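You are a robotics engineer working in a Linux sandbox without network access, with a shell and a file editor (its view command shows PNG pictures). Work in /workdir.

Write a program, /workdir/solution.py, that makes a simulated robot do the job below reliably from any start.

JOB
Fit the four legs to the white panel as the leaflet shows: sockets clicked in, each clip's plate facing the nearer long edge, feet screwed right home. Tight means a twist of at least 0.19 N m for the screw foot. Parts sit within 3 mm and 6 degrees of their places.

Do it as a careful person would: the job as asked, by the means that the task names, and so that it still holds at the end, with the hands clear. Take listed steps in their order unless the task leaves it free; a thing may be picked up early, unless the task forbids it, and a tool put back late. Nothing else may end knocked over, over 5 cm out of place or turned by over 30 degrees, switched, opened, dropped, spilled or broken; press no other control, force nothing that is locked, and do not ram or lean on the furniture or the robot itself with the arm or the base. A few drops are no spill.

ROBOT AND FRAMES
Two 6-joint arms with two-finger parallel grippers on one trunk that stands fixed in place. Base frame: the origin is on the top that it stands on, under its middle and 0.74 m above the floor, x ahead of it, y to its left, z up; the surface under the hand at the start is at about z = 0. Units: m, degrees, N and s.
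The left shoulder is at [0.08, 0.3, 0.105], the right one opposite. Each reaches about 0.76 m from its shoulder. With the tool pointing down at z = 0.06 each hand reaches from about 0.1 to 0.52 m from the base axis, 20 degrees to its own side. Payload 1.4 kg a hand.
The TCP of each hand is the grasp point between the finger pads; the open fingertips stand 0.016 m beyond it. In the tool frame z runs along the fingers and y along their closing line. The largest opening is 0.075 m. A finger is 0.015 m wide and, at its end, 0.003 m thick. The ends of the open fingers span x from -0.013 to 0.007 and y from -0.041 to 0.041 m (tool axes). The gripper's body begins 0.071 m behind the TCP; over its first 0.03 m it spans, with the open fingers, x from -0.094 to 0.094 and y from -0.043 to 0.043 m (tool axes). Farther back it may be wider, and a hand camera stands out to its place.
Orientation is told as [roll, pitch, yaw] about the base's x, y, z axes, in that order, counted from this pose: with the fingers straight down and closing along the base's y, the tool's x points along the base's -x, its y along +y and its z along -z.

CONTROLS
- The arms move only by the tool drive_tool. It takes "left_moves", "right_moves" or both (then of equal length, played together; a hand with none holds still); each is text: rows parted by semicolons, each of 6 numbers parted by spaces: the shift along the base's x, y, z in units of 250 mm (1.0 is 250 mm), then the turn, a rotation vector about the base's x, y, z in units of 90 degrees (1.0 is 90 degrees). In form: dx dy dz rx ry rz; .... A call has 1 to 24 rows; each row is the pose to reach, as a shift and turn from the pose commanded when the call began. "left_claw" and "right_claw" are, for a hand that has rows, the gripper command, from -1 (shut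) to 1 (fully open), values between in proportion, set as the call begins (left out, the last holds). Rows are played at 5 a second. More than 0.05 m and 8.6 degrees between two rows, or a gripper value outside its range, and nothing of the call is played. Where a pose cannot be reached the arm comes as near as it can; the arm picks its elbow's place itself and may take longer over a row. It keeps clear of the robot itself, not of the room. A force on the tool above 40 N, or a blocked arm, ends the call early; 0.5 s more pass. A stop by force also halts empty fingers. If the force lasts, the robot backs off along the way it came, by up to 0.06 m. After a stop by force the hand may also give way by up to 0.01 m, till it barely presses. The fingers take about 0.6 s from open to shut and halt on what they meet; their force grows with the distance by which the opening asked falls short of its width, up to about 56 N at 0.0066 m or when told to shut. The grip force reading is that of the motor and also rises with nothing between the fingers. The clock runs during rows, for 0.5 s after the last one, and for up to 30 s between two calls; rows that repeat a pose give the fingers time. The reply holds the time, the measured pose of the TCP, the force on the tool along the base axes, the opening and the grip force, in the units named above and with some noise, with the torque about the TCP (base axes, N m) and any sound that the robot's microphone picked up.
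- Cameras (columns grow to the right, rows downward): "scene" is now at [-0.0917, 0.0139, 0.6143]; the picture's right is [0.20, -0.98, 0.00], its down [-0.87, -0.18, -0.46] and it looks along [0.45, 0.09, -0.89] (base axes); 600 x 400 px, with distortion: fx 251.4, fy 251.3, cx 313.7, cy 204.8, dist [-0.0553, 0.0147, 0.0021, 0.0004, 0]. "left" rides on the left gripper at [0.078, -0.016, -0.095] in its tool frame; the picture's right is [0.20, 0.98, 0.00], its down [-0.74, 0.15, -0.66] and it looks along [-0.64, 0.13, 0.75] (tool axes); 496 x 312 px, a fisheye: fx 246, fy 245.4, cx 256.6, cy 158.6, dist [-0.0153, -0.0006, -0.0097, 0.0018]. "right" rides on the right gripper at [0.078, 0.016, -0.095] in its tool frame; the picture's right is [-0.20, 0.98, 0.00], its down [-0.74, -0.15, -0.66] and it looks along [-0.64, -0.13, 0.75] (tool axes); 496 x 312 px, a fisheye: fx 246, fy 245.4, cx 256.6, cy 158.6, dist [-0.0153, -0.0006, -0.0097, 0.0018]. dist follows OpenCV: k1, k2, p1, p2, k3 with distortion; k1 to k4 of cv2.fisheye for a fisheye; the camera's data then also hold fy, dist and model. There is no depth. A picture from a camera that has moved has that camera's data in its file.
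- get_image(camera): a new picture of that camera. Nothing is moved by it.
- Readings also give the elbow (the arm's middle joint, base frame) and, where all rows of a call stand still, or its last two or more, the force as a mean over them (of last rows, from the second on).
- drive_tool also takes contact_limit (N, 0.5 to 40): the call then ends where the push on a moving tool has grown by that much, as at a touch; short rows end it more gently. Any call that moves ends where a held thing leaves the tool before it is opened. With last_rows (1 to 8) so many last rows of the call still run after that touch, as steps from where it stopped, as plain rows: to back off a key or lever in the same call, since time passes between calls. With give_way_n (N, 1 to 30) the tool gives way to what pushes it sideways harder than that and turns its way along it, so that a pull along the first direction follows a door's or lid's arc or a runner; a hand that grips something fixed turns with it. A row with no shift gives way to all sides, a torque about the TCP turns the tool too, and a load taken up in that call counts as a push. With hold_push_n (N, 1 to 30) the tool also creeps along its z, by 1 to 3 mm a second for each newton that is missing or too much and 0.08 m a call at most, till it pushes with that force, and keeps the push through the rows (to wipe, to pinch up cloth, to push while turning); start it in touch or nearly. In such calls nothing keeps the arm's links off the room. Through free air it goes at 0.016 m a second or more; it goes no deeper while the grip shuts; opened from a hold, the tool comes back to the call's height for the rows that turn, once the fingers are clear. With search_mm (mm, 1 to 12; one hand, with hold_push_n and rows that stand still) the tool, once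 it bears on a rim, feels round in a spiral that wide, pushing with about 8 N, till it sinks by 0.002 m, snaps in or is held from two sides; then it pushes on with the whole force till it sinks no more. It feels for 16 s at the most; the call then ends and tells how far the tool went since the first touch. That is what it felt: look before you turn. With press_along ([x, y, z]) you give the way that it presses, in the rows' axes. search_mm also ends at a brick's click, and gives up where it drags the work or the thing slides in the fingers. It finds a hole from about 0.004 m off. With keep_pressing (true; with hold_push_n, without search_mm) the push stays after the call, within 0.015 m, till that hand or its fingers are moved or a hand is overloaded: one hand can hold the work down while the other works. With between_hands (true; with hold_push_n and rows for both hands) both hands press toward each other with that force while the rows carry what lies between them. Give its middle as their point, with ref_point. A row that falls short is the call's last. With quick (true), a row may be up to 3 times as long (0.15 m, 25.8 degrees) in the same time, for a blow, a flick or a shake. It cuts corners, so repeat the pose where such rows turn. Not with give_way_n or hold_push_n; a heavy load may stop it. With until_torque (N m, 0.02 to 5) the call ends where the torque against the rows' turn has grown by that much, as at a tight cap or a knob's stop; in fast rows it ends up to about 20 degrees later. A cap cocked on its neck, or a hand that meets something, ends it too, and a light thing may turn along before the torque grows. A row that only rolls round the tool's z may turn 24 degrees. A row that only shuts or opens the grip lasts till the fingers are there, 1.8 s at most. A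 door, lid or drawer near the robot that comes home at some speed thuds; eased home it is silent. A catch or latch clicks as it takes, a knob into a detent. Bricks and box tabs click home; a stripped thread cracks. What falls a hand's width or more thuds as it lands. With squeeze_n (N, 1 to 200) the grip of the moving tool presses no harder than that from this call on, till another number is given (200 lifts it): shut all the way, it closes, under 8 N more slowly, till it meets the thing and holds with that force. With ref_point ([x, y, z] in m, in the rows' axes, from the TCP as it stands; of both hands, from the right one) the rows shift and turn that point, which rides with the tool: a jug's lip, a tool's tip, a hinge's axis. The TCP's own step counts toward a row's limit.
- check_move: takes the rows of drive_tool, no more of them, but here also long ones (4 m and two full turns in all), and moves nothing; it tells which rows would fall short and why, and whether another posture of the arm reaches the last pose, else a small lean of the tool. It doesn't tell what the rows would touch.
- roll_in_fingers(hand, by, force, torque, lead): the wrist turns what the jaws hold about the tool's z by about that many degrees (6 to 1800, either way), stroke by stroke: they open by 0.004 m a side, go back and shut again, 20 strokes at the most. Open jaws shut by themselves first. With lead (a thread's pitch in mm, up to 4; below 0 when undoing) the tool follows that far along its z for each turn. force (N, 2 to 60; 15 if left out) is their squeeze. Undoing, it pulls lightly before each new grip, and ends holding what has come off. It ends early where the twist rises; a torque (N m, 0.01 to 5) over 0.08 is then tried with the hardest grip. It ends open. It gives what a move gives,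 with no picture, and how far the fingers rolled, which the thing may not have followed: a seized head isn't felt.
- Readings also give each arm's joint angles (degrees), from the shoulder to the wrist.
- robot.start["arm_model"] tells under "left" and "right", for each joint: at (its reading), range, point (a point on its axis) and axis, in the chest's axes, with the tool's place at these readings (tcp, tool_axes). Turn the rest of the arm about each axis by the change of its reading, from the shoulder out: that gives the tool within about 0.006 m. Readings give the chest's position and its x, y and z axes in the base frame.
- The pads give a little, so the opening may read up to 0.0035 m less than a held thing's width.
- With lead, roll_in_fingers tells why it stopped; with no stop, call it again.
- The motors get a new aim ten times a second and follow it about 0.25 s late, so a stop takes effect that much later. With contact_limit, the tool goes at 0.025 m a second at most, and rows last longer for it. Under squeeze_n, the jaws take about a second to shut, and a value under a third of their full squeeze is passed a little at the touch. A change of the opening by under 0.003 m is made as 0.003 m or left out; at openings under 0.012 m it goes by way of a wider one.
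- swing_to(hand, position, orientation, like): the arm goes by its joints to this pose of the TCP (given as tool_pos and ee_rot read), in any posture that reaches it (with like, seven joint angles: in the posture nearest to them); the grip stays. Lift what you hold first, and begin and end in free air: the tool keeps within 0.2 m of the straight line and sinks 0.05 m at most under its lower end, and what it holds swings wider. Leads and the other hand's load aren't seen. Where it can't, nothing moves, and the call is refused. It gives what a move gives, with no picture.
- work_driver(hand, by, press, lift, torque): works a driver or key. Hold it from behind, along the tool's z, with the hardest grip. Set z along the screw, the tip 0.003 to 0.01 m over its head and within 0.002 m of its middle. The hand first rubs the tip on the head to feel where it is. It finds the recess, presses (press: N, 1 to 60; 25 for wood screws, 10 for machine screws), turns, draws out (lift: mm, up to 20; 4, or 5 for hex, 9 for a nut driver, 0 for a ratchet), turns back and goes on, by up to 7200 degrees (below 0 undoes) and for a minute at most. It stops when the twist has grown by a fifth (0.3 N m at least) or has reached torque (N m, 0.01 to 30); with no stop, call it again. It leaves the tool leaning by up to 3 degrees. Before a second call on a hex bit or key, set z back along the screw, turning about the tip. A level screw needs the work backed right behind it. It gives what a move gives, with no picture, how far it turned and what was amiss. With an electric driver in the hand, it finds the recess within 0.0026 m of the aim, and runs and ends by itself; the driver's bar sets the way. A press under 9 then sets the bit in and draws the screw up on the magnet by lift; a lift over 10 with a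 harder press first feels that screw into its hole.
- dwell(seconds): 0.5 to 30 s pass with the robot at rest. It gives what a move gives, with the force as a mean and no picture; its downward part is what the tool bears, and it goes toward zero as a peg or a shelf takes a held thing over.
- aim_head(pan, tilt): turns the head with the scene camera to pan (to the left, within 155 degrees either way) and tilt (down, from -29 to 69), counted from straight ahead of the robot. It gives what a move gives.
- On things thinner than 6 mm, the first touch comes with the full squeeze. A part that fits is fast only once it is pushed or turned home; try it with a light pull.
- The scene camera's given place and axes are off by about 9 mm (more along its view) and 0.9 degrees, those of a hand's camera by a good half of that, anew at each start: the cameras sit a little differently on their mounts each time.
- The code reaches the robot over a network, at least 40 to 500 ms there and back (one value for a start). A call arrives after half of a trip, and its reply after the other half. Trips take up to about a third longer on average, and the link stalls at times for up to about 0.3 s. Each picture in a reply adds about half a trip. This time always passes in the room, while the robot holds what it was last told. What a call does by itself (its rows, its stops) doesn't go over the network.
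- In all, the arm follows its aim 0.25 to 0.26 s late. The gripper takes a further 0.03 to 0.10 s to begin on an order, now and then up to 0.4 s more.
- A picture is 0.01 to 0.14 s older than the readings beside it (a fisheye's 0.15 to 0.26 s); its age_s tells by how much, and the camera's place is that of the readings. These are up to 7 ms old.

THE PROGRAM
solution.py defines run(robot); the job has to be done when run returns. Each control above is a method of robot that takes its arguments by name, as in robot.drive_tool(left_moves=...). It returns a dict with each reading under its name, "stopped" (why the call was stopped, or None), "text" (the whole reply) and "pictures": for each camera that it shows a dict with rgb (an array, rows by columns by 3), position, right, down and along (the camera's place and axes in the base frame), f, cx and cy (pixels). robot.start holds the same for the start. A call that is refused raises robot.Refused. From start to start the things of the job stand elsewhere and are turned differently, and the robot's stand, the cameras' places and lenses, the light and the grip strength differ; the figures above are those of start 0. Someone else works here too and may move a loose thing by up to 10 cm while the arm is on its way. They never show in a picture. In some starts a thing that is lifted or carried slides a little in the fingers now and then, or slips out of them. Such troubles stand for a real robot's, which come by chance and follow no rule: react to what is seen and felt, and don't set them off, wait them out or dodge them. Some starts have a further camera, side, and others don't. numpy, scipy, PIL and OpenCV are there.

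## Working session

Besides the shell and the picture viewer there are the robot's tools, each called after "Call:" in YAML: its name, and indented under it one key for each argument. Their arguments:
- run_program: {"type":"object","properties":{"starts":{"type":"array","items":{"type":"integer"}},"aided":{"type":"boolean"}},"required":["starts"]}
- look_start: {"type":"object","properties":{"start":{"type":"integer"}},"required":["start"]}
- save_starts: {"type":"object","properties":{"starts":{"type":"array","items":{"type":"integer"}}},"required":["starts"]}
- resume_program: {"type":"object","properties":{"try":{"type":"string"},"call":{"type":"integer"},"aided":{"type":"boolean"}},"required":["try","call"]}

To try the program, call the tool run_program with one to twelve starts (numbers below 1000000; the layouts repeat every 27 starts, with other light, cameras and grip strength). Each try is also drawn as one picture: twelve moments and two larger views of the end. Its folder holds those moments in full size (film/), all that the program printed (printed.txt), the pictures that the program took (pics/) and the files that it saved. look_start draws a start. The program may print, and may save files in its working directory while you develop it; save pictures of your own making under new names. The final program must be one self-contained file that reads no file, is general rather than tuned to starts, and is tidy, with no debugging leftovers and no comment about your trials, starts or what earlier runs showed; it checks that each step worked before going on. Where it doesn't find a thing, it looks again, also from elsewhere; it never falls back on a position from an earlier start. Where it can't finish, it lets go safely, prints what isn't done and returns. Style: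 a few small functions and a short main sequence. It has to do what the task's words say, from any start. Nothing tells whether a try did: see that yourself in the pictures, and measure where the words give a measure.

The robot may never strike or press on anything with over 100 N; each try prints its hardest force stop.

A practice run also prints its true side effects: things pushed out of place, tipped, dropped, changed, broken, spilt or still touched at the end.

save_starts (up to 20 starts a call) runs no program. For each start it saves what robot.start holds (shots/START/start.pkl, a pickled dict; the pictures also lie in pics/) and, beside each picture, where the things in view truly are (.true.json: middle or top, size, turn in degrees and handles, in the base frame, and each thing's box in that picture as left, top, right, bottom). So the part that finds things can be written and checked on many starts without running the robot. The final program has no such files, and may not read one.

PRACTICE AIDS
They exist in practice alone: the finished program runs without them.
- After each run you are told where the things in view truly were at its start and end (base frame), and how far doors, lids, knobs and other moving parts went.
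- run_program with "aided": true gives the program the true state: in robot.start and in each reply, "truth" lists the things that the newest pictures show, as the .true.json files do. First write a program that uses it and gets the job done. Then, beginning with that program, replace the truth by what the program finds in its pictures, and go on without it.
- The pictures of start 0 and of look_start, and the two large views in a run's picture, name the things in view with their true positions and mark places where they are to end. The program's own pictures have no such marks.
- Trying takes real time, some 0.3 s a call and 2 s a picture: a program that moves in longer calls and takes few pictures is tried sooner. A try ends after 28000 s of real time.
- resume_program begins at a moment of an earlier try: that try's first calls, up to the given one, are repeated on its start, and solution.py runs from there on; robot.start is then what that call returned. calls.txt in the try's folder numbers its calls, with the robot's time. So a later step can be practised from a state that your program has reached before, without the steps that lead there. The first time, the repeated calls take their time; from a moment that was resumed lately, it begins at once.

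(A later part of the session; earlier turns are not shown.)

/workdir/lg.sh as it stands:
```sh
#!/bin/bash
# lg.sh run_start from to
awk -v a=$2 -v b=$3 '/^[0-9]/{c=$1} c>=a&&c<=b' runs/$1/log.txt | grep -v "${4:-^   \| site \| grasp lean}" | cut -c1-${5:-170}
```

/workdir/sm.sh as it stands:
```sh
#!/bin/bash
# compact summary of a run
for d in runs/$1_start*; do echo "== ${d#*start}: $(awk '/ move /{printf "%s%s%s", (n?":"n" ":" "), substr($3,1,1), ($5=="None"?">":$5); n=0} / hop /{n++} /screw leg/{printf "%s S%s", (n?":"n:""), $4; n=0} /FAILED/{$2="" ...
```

```bash
cd /workdir && cat src/h_survey.py src/i_bench.py src/j_plan.py src/k_carry.py
```

```text
# ---------------------------------------------------------------- surveying the table

TABLE = (MAP[..., 0] > -0.08) & (MAP[..., 0] < 0.56) & (MAP[..., 1] > -0.56) & (MAP[..., 1] < 0.86)


def colours(view, z):
    """Maps of the cells at height z that the view shows as wood, as black, as grey and as white."""
    rgb, seen = from_above(view, z)
    blue, red = (rgb[..., BLUE] + 4) / (rgb[..., RED] + 4), rgb[..., RED]
    blue = blue / np.percentile(blue[seen & TABLE], 25)
    red = red / np.median(red[seen & TABLE & (blue < 1.15)])
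    wood = blue < 1.25
    black = ~wood & (red < 0.5)
    grey = ~black & (blue > 1.55) & (red < 1.1)
    return np.float32([wood, black, grey, ~wood & ~black & ~grey]) * seen


def oblong(half, middle=(0, 0), yaw=0):
    """How far the cells of a filter lie outside an oblong."""
    cells = np.c_[lattice(*[np.arange(-65, 66) * CELL] * 2), np.zeros(131 ** 2)]
    return (abs(apply(turn(z=-yaw), cells)[:, :2] - middle) - half).max(1).reshape(131, 131)


def find_leaflet(views, panel):
    """The leaning leaflet as obstacles, found by its lower edge."""
    wood, *others = sum(colours(view, 0) for view in views)
    paper = (sum(others) - wood) / (sum(others) + wood + 1)
    paper[gaps(map_points(0.01), panel_blocks(panel)).reshape(paper.shape) < 0] = 0
    fits = []
    for yaw in range(-30, 31, 2):
        beyond = oblong((0.02, 0.21), (0.02, 0), yaw)
        inside, around = beyond < 0, (beyond > 0) & (oblong((0.03, 0.25), (0, 0), yaw) < 0)
        score = cv2.filter2D(paper, -1, inside / inside.sum() - around / around.sum(), borderType=cv2.BORDER_CONSTANT)
        score[MAP[..., 0] < panel[0, 3] + PANEL_HALF[0]] = 0
        fits.append((score.max(), yaw, *MAP.reshape(-1, 2)[score.argmax()]))
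    score, yaw, x, y = max(fits)
    DEBUG('leaflet', score, yaw, place(shift(x, y) @ turn(z=yaw) @ shift(0.0965)))
    if score < 0.5:
        raise Failed('the leaflet is not to be seen')
    return [block(*place(shift(x, y) @ turn(z=yaw) @ shift(0.15 + z / 2))[:2], z + 0.055, 0.155, 0.215, yaw=yaw)
            for z in np.arange(0, 0.25, 0.055)]


def panel_blocks(panel):
    yaw = yaw_of(panel)
    clamps = apply(panel, [[0, side * (PANEL_HALF[1] + 0.014), 0] for side in (-1, 1)])
    return [block(*place(panel), *PANEL_HALF, yaw=yaw)] + [block(x, y, *size, yaw=yaw) for x, y, _ in clamps
                                                           for size in ((0.024, 0.013, 0.026), (0.031, 0.008, 0.008))]


def peaks(share, least, open_cells):
    """The places where a map has its highest values."""
    share = share * open_cells
    tops = (share == ndimage.maximum_filter(share, 13)) & (share > least)
    return MAP[tops][np.argsort(-share[tops])]


def best_views(views, point):
    """The three views that show most of a point's surroundings from nearest."""
    def worth(view):
        return view.shows(view.project(circle(0.025) + point)).mean() ** 2 / norm(place(view.pose) - point)

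    return sorted(views, key=worth)[-3:]


def loose_parts(views, fixed):
    """The parts that the views show clear of the fixed things."""
    open_cells = TABLE & (gaps(map_points(0.01), fixed + STANDS).reshape(TABLE.shape) > 0.008)
    wood, black, grey, white = sum(colours(view, 0.035) for view in views)
    sites = [(kind, [*spot, z]) for kind, z in (('tube', 0.048), ('socket', 0.028), ('foot', 0.02)) for spot in
             peaks(cv2.GaussianBlur(black / (black + 2 * wood + white + 0.5), (0, 0), 2), 0.3, open_cells)]
    for z in 0.01, 0.01 + RACK_TOP:
        wood, black, grey, white = sum(colours(view, z + 0.003) for view in views)
        sites += [('clip', [*spot, z]) for spot in
                  peaks(cv2.GaussianBlur(grey / (grey + black + wood + white + 0.5), (0, 0), 4), 0.1, open_cells)]
    fits = [(*find_part(best_views(views, middle), kind, middle, 0.02 if kind == 'clip' else 0.012), kind)
            for kind, middle in sites]
    found = []
    for pose, score, kind in sorted(fits, key=lambda fit: -fit[1]):
        part = Part(kind, pose)
        if score > 0.4 and all(norm((part.middle - other.middle)[:2]) > 0.035 for other in found):
            DEBUG('site', kind, score, TRUE(part))
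            found.append(part)
    return found

# ---------------------------------------------------------------- what is known of the table

UNSEEN = [block(0.3, 0.1, 0.1, 1, 1), block(0.8, 0.1, 0.28, 0.33, 0.45)]  # room for things not yet looked at
NEAR_LOOK, FAR_LOOK, PARKED = np.array([[0, -20, 100, 84, 0, 90], [0, 0, 85, 70, 0, -90], [50, -20, 100, 80, 0, 0]])
SWEEPS = {'left': (range(-85, 141, 25), range(100, -51, -25)), 'right': (range(-70, 81, 25), range(50, -51, -25))}


def mirrored(arm, joints):
    """A posture of the left arm, for either arm."""
    return joints * [arm.sign, 1, 1, 1, arm.sign, arm.sign]


class Bench:
    """The arms and the things around them. While one arm works, the other is parked."""

    def __init__(self, robot):
        self.robot = robot
        self.arms = [Arm(robot, side) for side in SHOULDERS]
        self.panel, self.fixed, self.surveys = None, UNSEEN, 0
        self.loose, self.legs = [], [{} for _ in HOLES]
        self.vacated = {kind: [] for kind in KINDS}  # where parts stood upright before they were taken
        self.thread_left = [THREAD for _ in HOLES]  # degrees until each foot is down; None once it is tight

    def hole(self, leg):
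        """The pose of a leg's hole, with x toward the nearer long edge."""
        return self.panel @ shift(*HOLES[leg]) @ turn(z=180 * (HOLES[leg, 0] < 0))

    def blocks(self, arm, but=None):
        parts = self.loose + [part for leg in self.legs for part in leg.values()]
        other_arm = block(0.1, -0.38 * arm.sign, 0.6, 0.05, 0.1, 0.08)
        return self.fixed + [other_arm] + [each for part in parts if part is not but for each in part.blocks()]

    def travel(self, arm, goal):
        load = None if arm.held is None else arm.held.balls()
        if not arm.follow(plan_way(arm, goal, self.blocks(arm) + [RACKS], load)):
            raise Failed('the %s arm was stopped on its way' % arm.side)

    def park(self, but=None):
        for arm in self.arms:
            if arm is not but and abs(arm.aim - mirrored(arm, PARKED)).max() > 1:
                self.travel(arm, mirrored(arm, PARKED))

    def views_from(self, arm, postures):
        self.park(but=arm)
        arm.grip(OPEN)
        views = []
        for joints in postures:
            self.travel(arm, joints)
            views.append(arm.look())
        return views

    def calibrate(self):
        """Finds the panel and calibrates both arms on it."""
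        for arm in self.arms:
            arm.follow([arm.joints + [0, -15, 15, -10, 0, 0]])
        self.park()
        looks = (find_panel(head_view(self.robot, *aim)) for aim in ((15, 58), (0, 50), (35, 62)))
        rough = next((pose for pose in looks if pose is not None), None)
        if rough is None:
            raise Failed('the panel is not to be seen')
        self.panel = calibrate({arm: self.views_from(arm, calibration_postures(arm, rough, self.blocks(arm), arm.look()))
                                for arm in self.arms}, rough)

    def survey(self):
        """Looks over the whole table for the loose parts, each time from other places."""
        views, aside = [], self.surveys * 10 % 25
        self.surveys += 1
        for arm in self.arms:
            postures = np.array([mirrored(arm, look + [swing - aside, 0, 0, 0, 0, 0])
                                 for look, swings in zip((NEAR_LOOK, FAR_LOOK), SWEEPS[arm.side]) for swing in swings])
            views += self.views_from(arm, postures[clearance(arm, postures, self.blocks(arm)) > 0.02])
        SURVEYED(self, views)
        if self.fixed is UNSEEN:
            self.fixed = panel_blocks(self.panel) + find_leaflet(views, self.panel)
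        self.loose = loose_parts(views, self.fixed)
        DEBUG('survey', *['%s %s' % (part.kind, TRUE(part)) for part in self.loose], sep='\n   ')


# ---------------------------------------------------------------- choosing what to move

KINDS = ('socket', 'tube', 'clip', 'foot')
SEAT = {'socket': -0.0125, 'tube': 0.005, 'clip': 0.0275, 'foot': 0.0865}  # a part's lower end over the panel
ENTRY = {'socket': 0.0125, 'tube': 0.0225, 'clip': 0.0725, 'foot': 0.0135}  # how far it slides to get there
CLIP_LEAD = 5  # screwing the foot home turns the clip back by about so many degrees
OVER = 0.035
PUSH = 33
BETWEEN_ARMS = lattice([0.11, 0.13], np.arange(-0.14, 0.15, 0.02), [0])


def seat_of(bench, kind, leg):
    return bench.hole(leg) @ shift(z=SEAT[kind]) @ turn(z=CLIP_LEAD)


def seat_risks(bench, arm, kind, leg):
    return grasp_risks(arm, kind, seat_of(bench, kind, leg), bench.blocks(arm), ENTRY[kind] + OVER, 0, PUSH * (kind == 'socket'))


def free_spots(bench, kind):
    """Poses at which a part can be set down to be grasped anew."""
    spots, columns = [], [[x, y, 1, *rest] for x, y, _, *rest in bench.blocks(bench.arms[0])]
    for places, most in (BETWEEN_ARMS, 3), (np.reshape(bench.vacated[kind], (-1, 3)), 6):
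        room = gaps(places + [0, 0, 0.2], columns)
        for spot in places[np.argsort(abs(places[:, 1]) / 10 - room.clip(None, 0.07))]:
            if len(spots) < most and gaps(spot + [0, 0, 0.2], columns) > 0.04 and all(norm(spot - other) > 0.05 for other in spots):
                spots.append(spot)
    return [shift(*spot) @ turn(z=yaw) for spot in spots for yaw in (range(0, 360, 30) if kind == 'clip' else [0])]


def next_move(bench, kind):
    """The safest way to get a part to a leg that lacks it: the arm, the part, the risks of putting it down,
    and either the leg or a spot where it has to be set down on the way."""
    parts = [part for part in bench.loose if part.kind == kind]
    picks = {(arm, part): grasp_risks(arm, kind, part.pose, bench.blocks(arm, part)) for arm in bench.arms for part in parts}
    seats = [(arm, leg, seat_risks(bench, arm, kind, leg)) for arm in bench.arms for leg in range(4) if kind not in bench.legs[leg]]
    moves = [(paired(kind, picks[arm, part], put).min(), arm, part, put, leg, None) for arm, leg, put in seats for part in parts]
    if all(move[0] > 5 for move in moves):
        for spot in free_spots(bench, kind):
            there = {arm: grasp_risks(arm, kind, spot, bench.blocks(arm)) for arm in bench.arms}
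            onward = 3 + min(paired(kind, there[arm], put).min() for arm, _, put in seats)
            moves += [(paired(kind, pick, there[arm]).min() + onward, arm, part, there[arm], None, spot)
                      for (arm, part), pick in picks.items()]
    risk, *move = min(moves, key=lambda move: move[0], default=[np.inf])
    if risk == np.inf:
        raise Failed('no %s can be got to its place' % kind)
    DEBUG('move', kind, 'leg', move[3], 'risk', risk, move[0].side, move[1].middle, 'direct' if move[4] is None else place(move[4]))
    return move


# ---------------------------------------------------------------- picking up and putting down

def best_grasp(bench, arm, part, put, stay):
    """The tool's pose for a grasp that also suits putting the part down; stay favours the hand's present turn."""
    tools = (part.pose @ grasps(part.kind)).reshape(-1, 4, 4)
    risk = paired(part.kind, grasp_risks(arm, part.kind, part.pose, bench.blocks(arm, part)), put).ravel()
    risk += stay * norm(turn_between(arm.tool, tools))
    if risk.min() == np.inf:
        raise Failed('a %s cannot be grasped' % part.kind)
    DEBUG('  grasp lean', LEANS[risk.argmin() // len(SPINS)], 'risk', risk.min(), arm.readings_for(tools[risk.argmin()]).round())
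    return tools[risk.argmin()]


def home_in(bench, arm, part, put):
    """Nears a part in stages, finding it anew at each; gives the tool's pose for the grasp."""
    tool, views = best_grasp(bench, arm, part, put, 0), []
    for back in BACK, 0.04, 0.03:
        bench.travel(arm, arm.readings_for(backed(tool, back)))
        views.append(arm.look())
        pose, score = find_part(views, part.kind, part.middle, 0.005 if views[1:] else 0.02)
        DEBUG('  look', score, TRUE(Part(part.kind, pose), True))
        if score < 0.35:
            KEEP('lost', views, part)
            raise Failed('a %s is no longer where it was' % part.kind)
        part.pose = pose
        tool = best_grasp(bench, arm, part, put, 0.05 * len(views))
    KEEP('pick', views, part)
    return tool


def holds(arm, kind):
    return abs(arm.width - GRIP_WIDTH[kind]) < 0.004


def pick(bench, arm, part, put):
    bench.park(but=arm)
    arm.grip(opening(part.kind))
    tool = home_in(bench, arm, part, put)
    if not (arm.slide_to(backed(tool, 0.03)) and arm.slide_to(tool, 0.01)):
        x, y, z = min(apply(arm.tool, finger_balls(arm.width)[:, :3]), key=lambda point: point[2])
        if abs(z - RACK_TOP) < 0.007:
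            bench.fixed.append(block(x, y, RACK_TOP, radius=0.008))
        DEBUG('  met', x, y, z, arm.force)
        raise Failed('the fingers met something at a %s' % part.kind)
    arm.settle(tool, 0.001)
    before = MM(place(arm.tool) - place(tool))  # DEBUG
    arm.grip(0, 25 if part.kind == 'clip' else 200)
    DEBUG('  shut', before, MM(place(arm.tool) - place(tool)), MM(arm.width))
    if not holds(arm, part.kind):
        raise Failed('the fingers missed a %s' % part.kind)
    bench.loose.remove(part)
    if part.pose[2, 2] > np.cos(np.radians(4)):
        bench.vacated[part.kind].append(place(part.pose))
    arm.held = Part(part.kind, inv(arm.tool) @ part.pose)
    arm.held.pose[1, 3] -= arm.held.middle[1]
    arm.slide_to(shift(z=LIFT) @ arm.tool, 0.016)
    look_at_load(arm)


def look_at_load(arm):
    """Finds how the held part sits in the fingers; gives the view with that part ruled out."""
    kind, view = arm.held.kind, arm.look()
    if not holds(arm, kind):
        raise Failed('a %s slipped from the fingers' % kind)
    view.over_wood = False
    pose, score = refine([view], kind, view.tool @ arm.held.pose, [0.0025] * 3 + [2, 2, 2 * (kind == 'clip')])
    DEBUG('  load', score, MM(place(inv(view.tool) @ pose) - place(arm.held.pose)), turn_between(arm.held.pose, inv(view.tool) @ pose).round(1), MM(arm.width), TRUE(Part(kind, pose), True))
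    KEEP('load', [view], Part(kind, view.tool @ arm.held.pose))
    arm.held.pose = inv(view.tool) @ pose
    Part(kind, pose).hide_in(view)
    return view


def carry_over(bench, arm, targets, height, push=0):
    """Carries the held part to a height over the handiest of some poses; gives that pose, spun as suits the arm."""
    kind = arm.held.kind
    poses = np.concatenate([target @ turn(z=SPINS[:1] if kind == 'clip' else SPINS) for target in targets])
    tools = poses @ inv(arm.held.pose)
    risk = risks(arm, [tools, shift(z=height) @ tools], bench.blocks(arm), opening(kind), push, slack=2)
    goal = arm.readings_for(shift(z=height) @ tools[risk.argmin()])
    DEBUG('  carry risk', risk.min(), goal.round())
    if risk.min() == np.inf:
        raise Failed('a %s cannot be put down as it is held' % kind)
    bench.travel(arm, goal)
    return poses[risk.argmin()]


def let_go(arm, lift):
    """Opens the fingers and lifts the hand; gives the part as it was left."""
    arm.push(0)
    part = Part(arm.held.kind, arm.tool @ arm.held.pose)
    arm.grip(opening(part.kind))
    arm.held, tool = None, arm.tool
    arm.slide_to(shift(z=0.012) @ tool, 0.007)
    arm.slide_to(shift(z=lift) @ tool, 0.02)
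    return part


def set_down(bench, arm, spots):
    spot = carry_over(bench, arm, spots, LIFT)
    look_at_load(arm)
    tool = spot @ inv(arm.held.pose)
    if arm.slide_to(shift(z=0.008) @ tool):
        arm.slide_to(shift(z=-0.004) @ tool, 0.003)
    DEBUG('  down', MM(place(arm.tool) - place(tool)), arm.force)
    if place(arm.tool)[2] - place(tool)[2] > 0.012:
        raise Failed('a %s cannot be set down' % arm.held.kind)
    bench.loose.append(let_go(arm, LIFT))
```

```bash
cd /workdir && cat src/l_fit.py src/m_screw.py src/y_main.py src/z_debug.py xs.py; ./sm.sh 038
```

```text
# ---------------------------------------------------------------- fitting a part

UNDER = {'tube': 'socket', 'clip': 'tube', 'foot': 'tube'}
CAPTURE = {'socket': 0.0012, 'tube': 0.0013, 'clip': 0.0007, 'foot': 0.0016}  # how far off a part still goes in


def find_fitted(views, parts, kind, freedom, yaws=(0,)):
    """Refines the pose of one of a leg's parts, with those that hide it ruled out."""
    views = [copy.copy(view) for view in views]
    for view in views:
        view.free, view.over_wood = view.free.copy(), False
        for other in parts.values():
            if other.kind != kind and (other.kind, kind) not in (('socket', 'clip'), ('tube', 'foot')):
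                other.hide_in(view, 0.025 * (kind == 'clip' and other.kind == 'tube'))
    return max((refine(views, kind, parts[kind].pose @ turn(z=yaw), freedom) for yaw in yaws), key=lambda fit: fit[1])


def mouth_shift(bench, view, kind, leg):
    """How far from its expected place the view shows what the part goes into."""
    if kind == 'socket':
        expected, mouth = bench.panel, HOLES[leg]
        pose, score = refine([view], 'panel', expected, [0.002] * 3 + [0.4] * 3)
    else:
        expected, mouth = bench.hole(leg) @ shift(z=SEAT[UNDER[kind]]), [0, 0, HEIGHT[UNDER[kind]]]
        pose, score = find_fitted([view], bench.legs[leg], UNDER[kind], [0.0015] * 3 + [0.5, 0.5, 0])
        DEBUG('  under', TRUE(Part(UNDER[kind], pose), True))
    DEBUG('  mouth', score, MM((apply(pose, [mouth]) - apply(expected, [mouth]))[0]))
    return (apply(pose, [mouth]) - apply(expected, [mouth]))[0] * (score > 0.25)


def held_end(arm):
    return place(arm.tool @ arm.held.pose)


def click_in(arm, mouth):
    """Presses the socket down harder and harder, unless it stands on the rim; tells whether it clicked home."""
    clicks = arm.clicks
    for force in 10, 18, 24, 30, PUSH, PUSH + 3:
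        pushed = arm.push(force)
        DEBUG('    push', force, MM(held_end(arm) - mouth), arm.force)
        if arm.clicks > clicks or not pushed or force > 10 and held_end(arm)[2] > mouth[2] - 0.002:
            break
    arm.push(force / 2)
    arm.push(3)
    return arm.clicks > clicks


def feel_in(arm, seat):
    """Lowers the held part past the mouth. Where it lands on the rim, it is tried at the spot that is then the
    likeliest. Gives the seat as it was felt."""
    kind, spots = arm.held.kind, lattice(*[np.linspace(-0.006, 0.006, 41)] * 2, [0])
    odds, hover = (1 + (norm(spots) / 0.002) ** 2) ** -2, 0.005
    mouth = shift(z=ENTRY[kind]) @ seat
    for hop in range(1, 31):
        tool = shift(*spots[ndimage.gaussian_filter(odds.reshape(41, 41), 2.5).argmax()]) @ mouth @ inv(arm.held.pose)
        arm.slide_to(shift(z=hover) @ tool, 0.008)
        arm.settle(shift(z=hover) @ tool, 0.0006, 3)
        went = arm.slide_to(shift(z=-0.005 if kind == 'socket' else -0.01) @ tool, 0.003)
        if kind == 'socket':
            went = click_in(arm, place(mouth))
        landed = held_end(arm) - place(mouth)
        DEBUG('   hop', MM(place(tool @ arm.held.pose) - place(mouth))[:2], went, MM(landed), arm.force)
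        if went:
            return shift(*landed[:2]) @ seat
        odds *= 1 - 0.9 * np.exp(-(norm((spots - landed)[:, :2]) / CAPTURE[kind]) ** 4)
        hover = np.clip(landed[2] + 0.0035, 0.002, 0.012)
        arm.push(0)
        if hop % 5 == 0 or not holds(arm, kind):
            arm.slide_to(shift(z=0.015) @ tool)
            look_at_load(arm)
    raise Failed('a %s does not go into its place' % kind)


def lower(arm, tool):
    """Slides the held part down to its seat, easing off where it binds; gives the distance that is left."""
    for _ in range(3):
        if arm.slide_to(shift(z=0.003) @ tool, 0.008):
            arm.slide_to(shift(z=-0.003) @ tool, 0.003)
            break
        DEBUG('  binds', MM(place(arm.tool) - place(tool)), arm.force)
        arm.push(0)
        tool = shift(*(place(arm.tool) - place(tool))[:2]) @ tool
    DEBUG('  seated', MM(place(arm.tool) - place(tool)), arm.force)
    return place(arm.tool)[2] - place(tool)[2]


def fit(bench, arm, leg):
    """Puts the held part onto a leg, and checks that it stays there."""
    kind = arm.held.kind
    seat = carry_over(bench, arm, [seat_of(bench, kind, leg)], ENTRY[kind] + OVER, PUSH * (kind == 'socket'))
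    arm.slide_to(shift(z=ENTRY[kind] + 0.02) @ seat @ inv(arm.held.pose))
    view = look_at_load(arm)
    tool = feel_in(arm, shift(*mouth_shift(bench, view, kind, leg)) @ seat) @ inv(arm.held.pose)
    short = 0 if kind == 'socket' else lower(arm, tool)
    if short > (0.05 if kind == 'clip' else 0.005):  # a clip that is let go slides down the rest of its tube
        raise Failed('a %s sticks on the way to its place' % kind)
    let_go(arm, ENTRY[kind] + OVER - short)
    parts = dict(bench.legs[leg], **{kind: Part(kind, seat)})
    if kind != 'clip':  # a clip shows better from the side, when its foot is screwed in
        view = arm.look()
        pose, score = find_fitted([view], parts, kind, [0.0015] * 3 + [1, 1, 0])
        DEBUG('  fitted', score, MM(place(pose) - place(seat)), turn_between(seat, pose).round(1), TRUE(Part(kind, pose), True))
        KEEP('fitted%d' % leg, [view], parts[kind])
        if score < 0.3:
            raise Failed('a %s has not stayed in its place' % kind)
    bench.legs[leg] = parts


def add_part(bench, kind):
    """Gets a part to a leg, setting it down on the way where one grasp will not do."""
    for _ in range(3):
        arm, part, put, leg, spot = next_move(bench, kind)
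        pick(bench, arm, part, put)
        if spot is None:
            return fit(bench, arm, leg)
        set_down(bench, arm, [spot])
    raise Failed('no %s can be got to its place' % kind)


# ---------------------------------------------------------------- screwing a foot home

HOME = 0.0775  # the lower end of a foot that is home, over the panel
THREAD = 1150  # degrees that run a foot down, with some to spare
TIGHT = 0.19 + 0.06  # as the wrist feels it, with its own friction


class Twister:
    """A hand at a leg's foot. The tube stands loose in its socket, and only friction keeps it from turning along:
    pressing down is enough to run the foot in, and for the last twist the tube is also wedged over toward the clip's
    plate. Wedged over the other way, it takes the clip along."""

    def __init__(self, bench, leg):
        self.hole, self.parts = bench.hole(leg), bench.legs[leg]
        self.angle = self.give = self.yaw = 0
        entry = np.searchsorted(LEANS, np.maximum(LEANS, 15))  # an upright hand cannot rise far near the shoulder
        choices = []
        for arm in bench.arms:
            blocks = bench.blocks(arm, self.parts['foot'])
            entering, turning, *wedging = (grasp_risks(arm, 'foot', self.foot(0, tilt), blocks, lift, 0, push) for
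                                           tilt, lift, push in ((0, 0.035, 0), (0, 0, 18), (7, 0, 27), (-6, 0, 10)))
            for half in 3, 4, 5, 6:
                risk = np.max([entering[entry], ndimage.maximum_filter1d(turning, 2 * half + 1, mode='wrap'),
                               *ndimage.maximum_filter1d(wedging, 5, mode='wrap')], 0) + 24 / half
                choices.append((risk.min(), arm, 10 * half, *np.unravel_index(risk.argmin(), risk.shape)))
        risk, self.arm, self.half, lean, spin = min(choices, key=lambda choice: choice[0])
        if risk == np.inf:
            raise Failed('a foot cannot be turned')
        self.grasp = grasps('foot')[lean, spin]
        self.above = shift(z=0.035) @ self.foot(0) @ grasps('foot')[entry[lean], spin]
        DEBUG('screw leg', leg, 'risk', risk - 240 / self.half, self.arm.side, 'half', self.half, 'lean', LEANS[lean], self.arm.readings_for(self.foot(0) @ self.grasp).round())

    def foot(self, angles, tilt=0):
        """The foot's pose with the tube tipped over its lower edge, toward the clip's plate."""
        edge = turn(z=self.yaw) @ shift(0.016 * np.sign(tilt), 0, SEAT['tube'])
        return self.hole @ edge @ turn(y=tilt) @ inv(edge) @ shift(z=HOME - 0.0015) @ turn(z=angles)

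    def go(self, end, push=0, tilt=0, step=0.04):
        """Turns the hand about the leg, pressing on the foot."""
        feet = self.foot(np.linspace(self.angle, end, 2 + int(abs(end - self.angle) / 10))[1:], tilt)
        joints, self.angle = self.arm.readings_for(feet @ self.grasp), end
        force, moment = [[3 * (tilt > 0), 0, -push], [0, max(0.1 * tilt - 0.2, 0), 0]] @ (self.hole @ turn(z=self.yaw))[:3, :3].T
        if not self.arm.follow(joints + self.give + self.arm.lead(joints, place(feet @ shift(z=0.031)), force, moment), step):
            raise Failed('the hand was stopped while it turned a foot')

    def twist(self):
        """The twist that the hand feels about the foot."""
        cap = place(self.arm.tool @ inv(self.grasp) @ shift(z=0.031))
        return (self.arm.torque + np.cross(place(self.arm.tool) - cap, self.arm.force))[2]

    def stroke(self, angles, push, tilt=0):
        """Grips the foot and turns it through some angles; gives the twist at each after the first."""
        arm, start, end = self.arm, angles[0], angles[-1]
        self.go(start)
        arm.settle(self.foot(start) @ self.grasp, 0.0015, 2)
        arm.grip(0)
        if not holds(arm, 'foot'):
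            raise Failed('the fingers missed a foot')
        self.go(start, 0.85 * push if tilt else push, step=0.015)
        if tilt:
            self.give = arm.joints - arm.readings_for(self.foot(start) @ self.grasp)
            self.go(start, push, tilt, 0.005)
        twists = []
        for angle in angles[1:]:
            self.go(angle, push, tilt)
            twists.append(self.twist())
        DEBUG('   stroke', start, end, push, tilt, np.round(twists, 2), arm.force, MM(place(arm.tool) - place(self.foot(end, tilt) @ self.grasp)), LEG(self, True) if tilt else '')
        if tilt:
            self.go(end, 0.9 * push, step=0.01)
        self.give = 0
        self.go(end, 2, step=0.015)
        arm.grip(opening('foot'))
        return twists

    def tighten(self, tilt):
        """A long stroke to the thread's end and a short one that tries it; gives the twist that the foot stood."""
        if np.mean(self.stroke(np.linspace(22, -22, 5), 25, tilt)[1:]) < 0.15:
            return 0
        return max(self.stroke([6, -3, -7], 27, tilt + 1))

    def find_clip(self):
        """Looks from both sides how far the clip's plate faces askew."""
        views = []
        for angle in sorted([-self.half, self.half], key=lambda angle: abs(angle - self.angle)):
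            self.go(angle)
            views.append(self.arm.look())
        pose, score = find_fitted(views, self.parts, 'clip', [0.0015] * 3 + [1, 1, 6], range(-18, 13, 6))
        if score < 0.3:
            pose, score = find_fitted(views, self.parts, 'clip', [0.0015] * 3 + [1, 1, 6], range(-177, 180, 6))
        DEBUG('  clip', score, yaw_of(inv(self.hole) @ pose), MM(place(pose) - place(self.parts['clip'].pose)), LEG(self))
        KEEP('clip', views, Part('clip', pose))
        if score < 0.25:
            raise Failed('a clip is not to be seen on its leg')
        self.yaw = yaw_of(inv(self.hole) @ pose)


def screw_home(bench, leg):
    """Runs a foot down, tightens it, and turns the clip to face the edge."""
    hand = Twister(bench, leg)
    arm, half = hand.arm, hand.half
    bench.park(but=arm)
    arm.grip(opening('foot'))
    bench.travel(arm, arm.readings_for(hand.above))
    if not arm.slide_to(hand.foot(0) @ hand.grasp):
        raise Failed('the fingers met something at a foot')
    for tilt in 6, 6.5, 7, 7.5:
        if bench.thread_left[leg] is None:
            break
        while bench.thread_left[leg] > 0:
            hand.stroke([half, -half], 18)
            bench.thread_left[leg] -= 2 * half - 7
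        twist = hand.tighten(tilt)
        bench.thread_left[leg] = None if twist > TIGHT else 0 if twist else 200
    if bench.thread_left[leg] is not None:
        raise Failed('a foot does not come tight')
    hand.parts['foot'].pose = hand.hole @ shift(z=HOME)
    hand.find_clip()
    for tilt in -5.5, -5.7, -5.9, -6.1, -6.3, -6.5:
        if abs(hand.yaw) > 3:
            hand.stroke(np.clip([0.5 * hand.yaw, -0.5 * hand.yaw], -20, 20), 10, tilt)
            hand.find_clip()
    hand.go(0)
    arm.slide_to(hand.above)
    if abs(hand.yaw) > 5:
        raise Failed('a clip stays askew')


# ---------------------------------------------------------------- the job

def free_hands(bench):
    """After a mishap: lifts the hands, and sets down what they hold."""
    for arm in bench.arms:
        if arm.held and holds(arm, arm.held.kind):
            arm.push(0)
            kind, ends = arm.held.kind, held_end(arm) - apply(bench.panel, HOLES)
            on_leg = norm(ends[:, :2]).min() < 0.03
            arm.slide_to(shift(z=max(SEAT[kind] + ENTRY[kind] + OVER - ends[0, 2], 0) if on_leg else 0.01) @ arm.tool)
            set_down(bench, arm, free_spots(bench, kind))
        elif abs(arm.aim - mirrored(arm, PARKED)).max() > 1:
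            arm.follow([arm.joints], 0.01)
            arm.grip(min(arm.width + 0.018, OPEN) if arm.width < 0.048 else OPEN)
            arm.held = None
            arm.slide_to(shift(z=0.03) @ arm.tool)


def attempt(bench, step, *what):
    """Does a step; where it goes wrong, the table is looked over and it is begun anew."""
    for tries in range(5):
        try:
            if tries:
                free_hands(bench)
                bench.survey()
            return step(bench, *what)
        except (Failed, bench.robot.Refused) as trouble:
            DEBUG('FAILED', trouble)
            if tries == 4:
                raise


def work(bench):
    for kind in KINDS:
        while any(kind not in leg for leg in bench.legs):
            attempt(bench, add_part, kind)
            CHECK(bench)
            for leg in range(4):
                if 'foot' in bench.legs[leg] and bench.thread_left[leg] is not None:
                    attempt(bench, screw_home, leg)
                    CHECK(bench)
    bench.park()


def run(robot):
    bench = Bench(Spy(robot))
    try:
        bench.calibrate()
        bench.survey()
        CHECK(bench)
        work(bench)
    except (Failed, robot.Refused) as trouble:
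        print('Not finished:', trouble)


import pickle, time
np.set_printoptions(precision=4, suppress=True, linewidth=200)
_LOG = []; SPY = []
KIND = {'leg socket': 'socket', 'leg tube': 'tube', 'plinth clip': 'clip', 'screw foot': 'foot'}
def DEBUG(*a, sep=' '):
    if not _LOG: _LOG.append(open('log.txt', 'w'))
    _LOG[0].write(('%d ' % SPY[0].calls if SPY else '') + sep.join(('%.4g' % x if isinstance(x, (float, np.floating)) else str(x)) for x in a) + '\n'); _LOG[0].flush()
def DUMP(name, thing):
    pickle.dump(thing, open(name + '.pkl', 'wb'))
def slim(v): return dict(v.__dict__, rgb=None, free=None)
class Spy:
    """counts calls and keeps the newest truth"""
    def __init__(s, robot): s.r = robot; s.start = robot.start; s.Refused = robot.Refused; s.truth = []; s.last = []; s.calls = 0; s.pics = 0; s.note(robot.start); SPY[:] = [s]
    def note(s, r):
        for t in r.get('truth') or []:
            s.truth = [u for u in s.truth if not (u['name'] == t['name'] and norm(np.subtract(u['centre'], t['centre'])) < 0.03)] + [t]
        s.last = r.get('truth') or s.last
    def __getattr__(s, k):
        def f(**a):
            if s.calls > 3600: raise RuntimeError('too many calls')
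            s.calls += 1; r = getattr(s.r, k)(**a); s.note(r)
            heard = [l for l in r['text'].split('\n') if l.startswith('heard')]
            heard += [l[:150] for l in r['text'].split('\n') if 'out of reach' in l]
            if r['stopped'] or heard: DEBUG('!!', k, r['stopped'] or '', *heard)
            return r
        return f
def MM(x): return np.round(np.asarray(x) * 1000, 1)
def TRUE(part, newest=False):
    c = place(part.pose @ shift(0.0065 * (part.kind == 'clip'), 0, HEIGHT[part.kind] / 2)); tilt = np.degrees(np.arccos(min(1, part.pose[2, 2])))
    out = '%s tilt %.0f' % (c.round(3), tilt) + (' yaw %.1f' % yaw_of(part.pose) if part.kind == 'clip' else '')
    ts = [t for t in (SPY[0].last if newest else SPY[0].truth) if t['name'] in KIND and (not newest or KIND[t['name']] == part.kind)] if SPY else []
    if not ts: return out
    t = min(ts, key=lambda t: norm(t['centre'] - c) + 0.03 * (KIND[t['name']] != part.kind))
    return out + ' | %s off %s tilt %d yaw %d' % (KIND[t['name']] if KIND[t['name']] != part.kind else 'ok', MM(c - t['centre']).round().astype(int), t['tilt'], (t['yaw'] + (90 if part.kind == 'clip' else 180)) % 360 - 180 + (0 if part.kind != 'clip' else 0) if part.kind != 'clip' else (t['yaw'] + 90) % 360 - 180)
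def state_of(bench):
    return dict({k: v for k, v in bench.__dict__.items() if k not in ('robot', 'arms', 'loose', 'legs')}, loose=[(p.kind, p.pose) for p in bench.loose], legs=[{k: p.pose for k, p in leg.items()} for leg in bench.legs],
                arms=[{k: v for k, v in a.__dict__.items() if k not in ('robot', 'reply', 'held')} for a in bench.arms], calls=SPY[0].calls if SPY else 0)
def SURVEYED(bench, views): DUMP('survey_%d' % SPY[0].calls, dict(state_of(bench), views=[slim(v) for v in views], truth=SPY[0].truth))
def CHECK(bench):
    bench.arms[0].drive([bench.arms[0].aim]); DEBUG('CHECKPOINT'); DUMP('state_%d' % SPY[0].calls, state_of(bench))
SHOTS = []
def KEEP(tag, views, part):
    SHOTS.append(dict(tag=tag, call=SPY[0].calls, views=[slim(v) for v in views], kind=part.kind, pose=part.pose, truth=SPY[0].last)); DUMP('shot_%d_%s' % (SPY[0].calls, tag), SHOTS.pop())
def restore(bench, st):
    bench.__dict__.update({k: v for k, v in st.items() if k not in ('arms', 'loose', 'legs', 'calls', 'views', 'truth')})
    bench.loose = [Part(*p) for p in st['loose']]; bench.legs = [{k: Part(k, p) for k, p in leg.items()} for leg in st['legs']]
    for a, d in zip(bench.arms, st['arms']): a.__dict__.update(d)
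    if SPY: SPY[0].calls = st['calls']
    return bench
def LEG(hand, snap=False):
    if snap and SPY[0].last: SPY[0].get_image(camera=hand.arm.side)
    out = {}
    for t in SPY[0].last:
        if t['name'] in KIND and norm((t['centre'] - place(hand.hole))[:2]) < 0.03: out[KIND[t['name']]] = t
    s = ' '.join('%s %.0f/%d' % (k[0], (t['yaw'] + 270 * (k == 'clip') - yaw_of(hand.hole) * (k == 'clip') + 180) % 360 - 180, t['tilt']) for k, t in sorted(out.items()))
    if 'foot' in out and 'tube' in out: s += ' z %.3f rel %d' % (out['foot']['centre'][2], (out['foot']['yaw'] - out['tube']['yaw']) % 360)
    return s

def resumed(robot, run, state, anchor=True):
    import os
    here = os.getcwd().split('_start')[-1].split('_')[0]
    bench = restore(Bench(Spy(robot)), pickle.load(open('/workdir/runs/%s_start%s/state_%d.pkl' % (run, here, state), 'rb')))
    for arm in bench.arms:
        r = arm.read(SPY[0].start)
        if anchor and abs(arm.joints - arm.aim).max() > 2:
            arm.read(arm.robot.swing_to(hand=arm.side, position=list(r[arm.side + '_tool_pos']), orientation=list(r[arm.side + '_ee_rot'])), anew=True)
    return bench
def guarded(f):
    def run(robot):
        import traceback
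        try: f(robot)
        except Exception as e: DEBUG('CRASH', traceback.format_exc()[-900:]); print('CRASH', repr(e))
    return run
== 112:  s2:1 s1:1 s0:1 s3:1 t1:1 t0:1 t2:1 t3:2 c1:1 c0 [933  a clip does not go into its place]:30 c0:4 c2:2 c> c3 [1523  a clip does not go into its place] [1525  a pose is out of the left arm's reach] [1527  a pose is out of the left arm's reach] [1528  a pose is out of the left arm's reach] [1529  a pose is out of the left arm's reach]
== 142:  s2:1 s3:1 s1:1 s0:1 t1:1 t0:1 t2:1 t3:1 c1:5 c0 [969  a clip does not go into its place] [973  a clip cannot be put down as it is held] [975  a clip cannot be put down as it is held] [977  a clip cannot be put down as it is held] [979  a clip cannot be put down as it is held]
== 174:  s3:1 s2:1 s1:1 s0 !347:2 t2 [666  a tube does not go into its place]:30 t2 [783  the fingers met something at a tube] t2 [877  the fingers met something at a tube] t2 [1260  a tube does not go into its place]:30 t2 [1376  the fingers met something at a tube]
== 206:  s3:1 s1:1 s2:1 s0:1 t1:8 t2:3 t3:2 t0:1 c2:1 c3:1 c> c1 [1115  a clip does not go into its place]:30 c1:10 c> c0:1 f1:1 S1 f2:1 S2 f0:1 S0 f> [1984  a foot is no longer where it was] [2067  no foot can be got to its place] [2162  no foot can be got to its place] [2254  no foot can be got to its place] [2349  no foot can be got to its place]
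== 235:  s3:1 s2:1 s1 [258  a socket is no longer where it was] s1 [353  a socket is no longer where it was] s1 [443  a socket is no longer where it was] s1 [541  a socket is no longer where it was] s1 [636  a socket is no longer where it was]
== 267:  s3:1 s1:1 s2:1 s0:1 t1:1 t2:1 t3 !487 [566  a tube sticks on the way to its place]:9 t3:1 t0:4 c2:3 c3:1 c0 [1249  a clip sticks on the way to its place]:27 c0:10 c> c1:1 f2:1 S2 f1:1 S1 f0:1 S0 f3:1 S3
== 27:  s3:1 s2:1 s1:1 s0:2 t2:6 t1:1 t0:1 t3:1 c3:1 c2:1 c> c1:4 c> c0 [1178  a clip does not go into its place]:30 c0 [1566  a clip does not go into its place]:30 c0:4 f2:1 S2 f1 [1995  the fingers met something at a foot] f1:1 S1 f0:1 S0 f3:1 S3
== 296:  s3:1 s2:1 s1 [309  no socket can be got to its place]:1 s0:1 t2:1 t1:2 t0 [619  no tube can be got to its place] [700  no tube can be got to its place] [795  no tube can be got to its place] [887  no tube can be got to its place] [982  no tube can be got to its place]
== 55:  s2:1 s1:1 s0:1 s3:1 t1:1 t0:1 t2:1 t3:1 c1:6 c2:1 c> c0:1 c> c3 [1160  a clip does not go into its place]:30 c3 [1553  a clip does not go into its place]:30 c3:1 f1:1 S1 f2:1 S2 f0:1 S0 [2395  no foot can be got to its place] f3 [2500  a foot is no longer where it was] f> [2594  a foot is no longer where it was] [2689  no foot can be got to its place] f3 [2787  a foot is no longer where it was]
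== 83:  s3:1 s1:1 s2:1 s0:1 t1:1 t2:1 t3:1 t0:7 c2:5 c0:28 c> c1:28 c> c3:1 f2:1 S2 f0:1 S0 f1:1 S1 f3 [2004  a pose is out of the right arm's reach] [2006  a pose is out of the right arm's reach] [2008  a pose is out of the right arm's reach] [2010  a pose is out of the right arm's reach] [2012  a pose is out of the right arm's reach]
```

```bash
cd /workdir && ./lg.sh 038_start112 560 1070 'site\|^   [a-z]* \[' 200 | head -120
```

```text
562    hop [0.  0.3] True [ 0.3  0.7 -9.8] [0.6 0.4 0.5]
567   seated [-0.2  0.2  2.2] [-1.2 -0.3 10.1]
576   fitted 0.6185 [1.  1.5 1.3] [ 0.1 -0.6 -0. ] [0.229 0.305 0.072] tilt 1 | ok off [14  5  1] tilt 0 yaw -21
577 CHECKPOINT
577 move clip leg 1 risk 1.068 left [ 0.2897 -0.0417  0.0342] direct
578   grasp lean 15 risk 1.068 [-57.  28.  86.  54.  -4. -16.]
581   look 0.8587 [ 0.293 -0.044  0.035] tilt 1 yaw -37.9 | ok off [16  4  0] tilt 0 yaw -38
581   grasp lean 15 risk 1.133 [-57.  28.  85.  55.  -4. -16.]
584   look 0.8739 [ 0.293 -0.044  0.035] tilt 1 yaw -38.2 | ok off [16  4  0] tilt 0 yaw -38
584   grasp lean 15 risk 1.163 [-57.  28.  86.  55.  -3. -16.]
587   look 0.8762 [ 0.293 -0.044  0.035] tilt 1 yaw -37.9 | ok off [16  4  0] tilt 0 yaw -38
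587   grasp lean 15 risk 1.173 [-57.  28.  86.  55.  -4. -16.]
598   shut [-1.  -0.2 -0.6] [-1.  -0.4 -0.5] 40.3
603   load 0.6353 [ 0.3 -0.3 -1.3] [-0.   0.2 -0.7] 40.3 [ 0.292 -0.044  0.083] tilt 1 yaw -37.3 | ok off [15  5  0] tilt 0 yaw -37
603   carry risk 1.079 [-0.  4. 90. 75. -1. -3.]
608   load 0.4405 [-1.1  0.4  1.3] [ 0.6 -1.2  0.5] 40.3 [0.375 0.306 0.145] tilt 1 yaw 5.0 | ok off [13  5  1] tilt 1 yaw 5
608   under [0.369 0.306 0.071] tilt 0 | ok off [13  6  0] tilt 1 yaw 48
608   mouth 0.2792 [0.3 0.6 0. ]
618    hop [0. 0.] True [-0.2 -0.4 -8.8] [0.8 0.1 0.9]
628   seated [-0.4 -0.2  1.7] [-0.7  0.4  8.1]
638 CHECKPOINT
638 move clip leg 0 risk 1.915 left [ 0.2701 -0.1237  0.0364] direct
639   grasp lean 25 risk 1.915 [-63.  32.  81.  45.   6.  15.]
642   look 0.8668 [ 0.27  -0.129  0.035] tilt 1 yaw -87.8 | ok off [17  4  0] tilt 0 yaw -88
642   grasp lean 25 risk 2.021 [-63.  32.  81.  45.   8.  15.]
645   look 0.858 [ 0.271 -0.129  0.035] tilt 1 yaw -87.7 | ok off [18  4  0] tilt 0 yaw -88
645   grasp lean 25 risk 1.983 [-63.  32.  81.  45.   8.  15.]
648   look 0.8539 [ 0.271 -0.129  0.035] tilt 1 yaw -87.9 | ok off [18  4  0] tilt 0 yaw -88
648   grasp lean 25 risk 2.031 [-63.  32.  82.  44.   8.  16.]
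660   shut [0.4 0.1 1.4] [1.1 0.2 1.4] 39.5
665   load 0.5741 [-0.  -0.1 -0.9] [1.5 0.8 2.9] 39.5 [ 0.271 -0.128  0.081] tilt 1 yaw -91.1 | ok off [16  4  1] tilt 0 yaw -90
665   carry risk 1.542 [-38.  13.  79.  76. -21. -52.]
670   load 0.3637 [ 2.7 -0.4 -4.2] [ 1.  -2.7  0.7] 39.5 [0.372 0.104 0.151] tilt 3 yaw 4.6 | ok off [11  3  3] tilt 0 yaw 7
670   under [0.371 0.106 0.071] tilt 0 | ok off [16  6  0] tilt 0 yaw 151
670   mouth 0.4188 [0.2 0.5 0. ]
678    hop [0. 0.] False [0.6 0.4 2.6] [0.1 0.8 2.3]
686    hop [-0.3 -0.3] False [ 0.2 -1.3  2.7] [-1.1  0.4  3.5]
694    hop [-0.6  0. ] False [ 0.5 -0.5  2.6] [-0.9 -1.1  2.8]
702    hop [-0.6  0.3] False [ 1.1 -1.5  2.4] [-2.3  0.6  6.9]
711    hop [-0.6  0.3] False [ 0.8 -0.7  2.5] [ 0.1 -0.1  7.1]
716   load 0.3342 [ 1.1 -0.5 -0.5] [1.8 3.  1.8] 39.5 [0.376 0.106 0.142] tilt 3 yaw 3.2 | ok off [10  1  3] tilt 3 yaw 7
724    hop [-0.6  0.3] False [-0.3 -0.3  2.5] [ 1.3 -2.   8. ]
732    hop [-0.6  0.9] False [-0.8  0.8  2.7] [-0.4 -1.4  5.7]
739    hop [-1.2 -0.6] False [-1.2 -1.3  2.8] [ 0.1 -0.6  3.8]
746    hop [0.3 1.2] False [1.3 0.2 2.4] [-0.5 -0.6  7.6]
754    hop [0.3 1.5] False [1.6 0.9 2.5] [-0.4 -1.2  6.3]
759   load 0.4043 [ 1.3 -0.8 -1.7] [0.9 1.4 0. ] 39.5 [0.376 0.107 0.143] tilt 2 yaw 5.1 | ok off [10  0  4] tilt 2 yaw 9
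767    hop [0.  1.5] False [ 1.2 -0.   3.5] [-1.1 -0.1  5.7]
775    hop [0.  1.5] False [2.5 0.1 3.6] [ 1.1 -0.2  3.6]
781    hop [0.  1.5] False [1.7 0.  3.6] [ 0.3 -0.5  3.5]
787    hop [0.  1.5] False [ 1.9 -0.2  3.5] [0.1 0.5 2.9]
795    hop [0.  1.5] False [ 1.9 -0.6  3.3] [-0.3 -0.1  4.4]
799   load 0.3331 [-0.4 -1.1 -0.3] [ 3.  -2.1 -0.1] 39.5 [0.376 0.108 0.143] tilt 3 yaw 4.2 | ok off [10 -1  4] tilt 3 yaw 10
807    hop [0.  1.5] False [ 3.4 -0.1  4.1] [ 0.4 -1.5  6.3]
815    hop [0.  1.5] False [ 2.3 -0.6  4.2] [-0.3  0.7  4.9]
823    hop [0.  1.5] False [ 3.9 -0.9  4.1] [ 0.4 -0.5  6. ]
831    hop [0.  1.5] False [ 3.4 -0.8  4.2] [ 0.9 -1.   4.8]
839    hop [0.  1.5] False [ 1.4 -0.   4.1] [-0.2 -1.3  6.6]
843   load 0.214 [ 0.2  0.  -0.4] [ 0.  -1.  -2.4] 39.5 [0.375 0.109 0.143] tilt 2 yaw 7.6 | ok off [ 9 -1  4] tilt 6 yaw 11
851    hop [0.  1.5] False [2.5 0.7 5. ] [ 2.  -1.3  8.9]
859    hop [0.  1.5] False [2.2 0.1 5.3] [ 2.2 -2.1  5.9]
868    hop [0.  1.5] False [ 2.8 -0.1  4.6] [ 0.8 -0.5  8. ]
876    hop [0.  1.5] False [ 3.7 -0.6  4.7] [ 0.7 -1.2  6.2]
885    hop [0.  1.5] False [ 3.7 -0.8  4.5] [ 1.  -2.   6.4]
889   load 0.3885 [ 2.7 -0.3 -2. ] [0.1 2.8 1.1] 39.5 [0.374 0.107 0.143] tilt 3 yaw 4.8 | ok off [ 7 -2  4] tilt 7 yaw 8
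897    hop [0.  1.5] False [ 1.4 -1.2  5. ] [ 1.5 -1.1  4.7]
905    hop [0.  1.5] False [3.3 0.9 5. ] [ 0.5 -2.2  4.9]
913    hop [0.  1.5] False [ 2.9 -1.   5.1] [ 2.1 -0.9  4.9]
921    hop [0.  1.5] False [ 3.2 -2.   4.9] [-0.1 -0.6  4. ]
929    hop [0.  1.5] False [ 2.4 -0.6  4.9] [-0.2 -1.9  7.3]
933   load 0.3287 [-0.1 -0.5 -0.4] [ 1.3 -0.1  0.7] 39.5 [0.376 0.108 0.143] tilt 1 yaw 4.4 | ok off [ 7 -4  5] tilt 6 yaw 9
933 FAILED a clip does not go into its place
936   carry risk 0.07092 [-66.  30.  76.  48.  -3.  10.]
939   load 0.3422 [-0.2 -2.  -1.1] [ 0.9 -0.4  0.9] 39.2 [ 0.271 -0.129  0.086] tilt 1 yaw -90.5 | ok off [ 8 13  6] tilt 8 yaw -85
945   down [-0.  -0.8 10.1] [-0.2  0.2  4.4]
1036 survey
1036 move clip leg 0 risk 1.93 left [ 0.2792 -0.1352  0.035 ] direct
1038   grasp lean 25 risk 1.93 [-63.  35.  77.  45.   5.  12.]
1041   look 0.8867 [ 0.279 -0.139  0.035] tilt 0 yaw -83.3 | ok off [18  4  0] tilt 0 yaw -84
1041   grasp lean 25 risk 1.938 [-63.  35.  77.  46.   5.  11.]
1044   look 0.8683 [ 0.279 -0.138  0.035] tilt 0 yaw -83.4 | ok off [18  4  0] tilt 0 yaw -84
1044   grasp lean 25 risk 2.004 [-63.  35.  77.  46.   5.  11.]
1047   look 0.8638 [ 0.279 -0.139  0.035] tilt 0 yaw -83.6 | ok off [18  4  0] tilt 0 yaw -84
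1047   grasp lean 25 risk 2 [-63.  35.  77.  46.   6.  12.]
1058   shut [ 0.9 -1.3  0.5] [ 1.  -1.1  0.5] 39.5
1063   load 0.5932 [-0.5 -0.6  0.2] [0.7 1.  1.8] 39.5 [ 0.279 -0.141  0.082] tilt 1 yaw -85.7 | ok off [16  4  0] tilt 0 yaw -86
1063   carry risk 1.494 [-38.  12.  80.  75. -20. -50.]
1068   load 0.5823 [ 0.3  1.1 -0.8] [-0.1 -0.4 -0. ] 39.5 [0.374 0.109 0.144] tilt 1 yaw 5.9 | ok off [15  5  0] tilt 1 yaw 6
1068   under [0.372 0.106 0.071] tilt 0 | ok off [16  6  0] tilt 0 yaw 153
1068   mouth 0.431 [1.  0.5 0. ]
```

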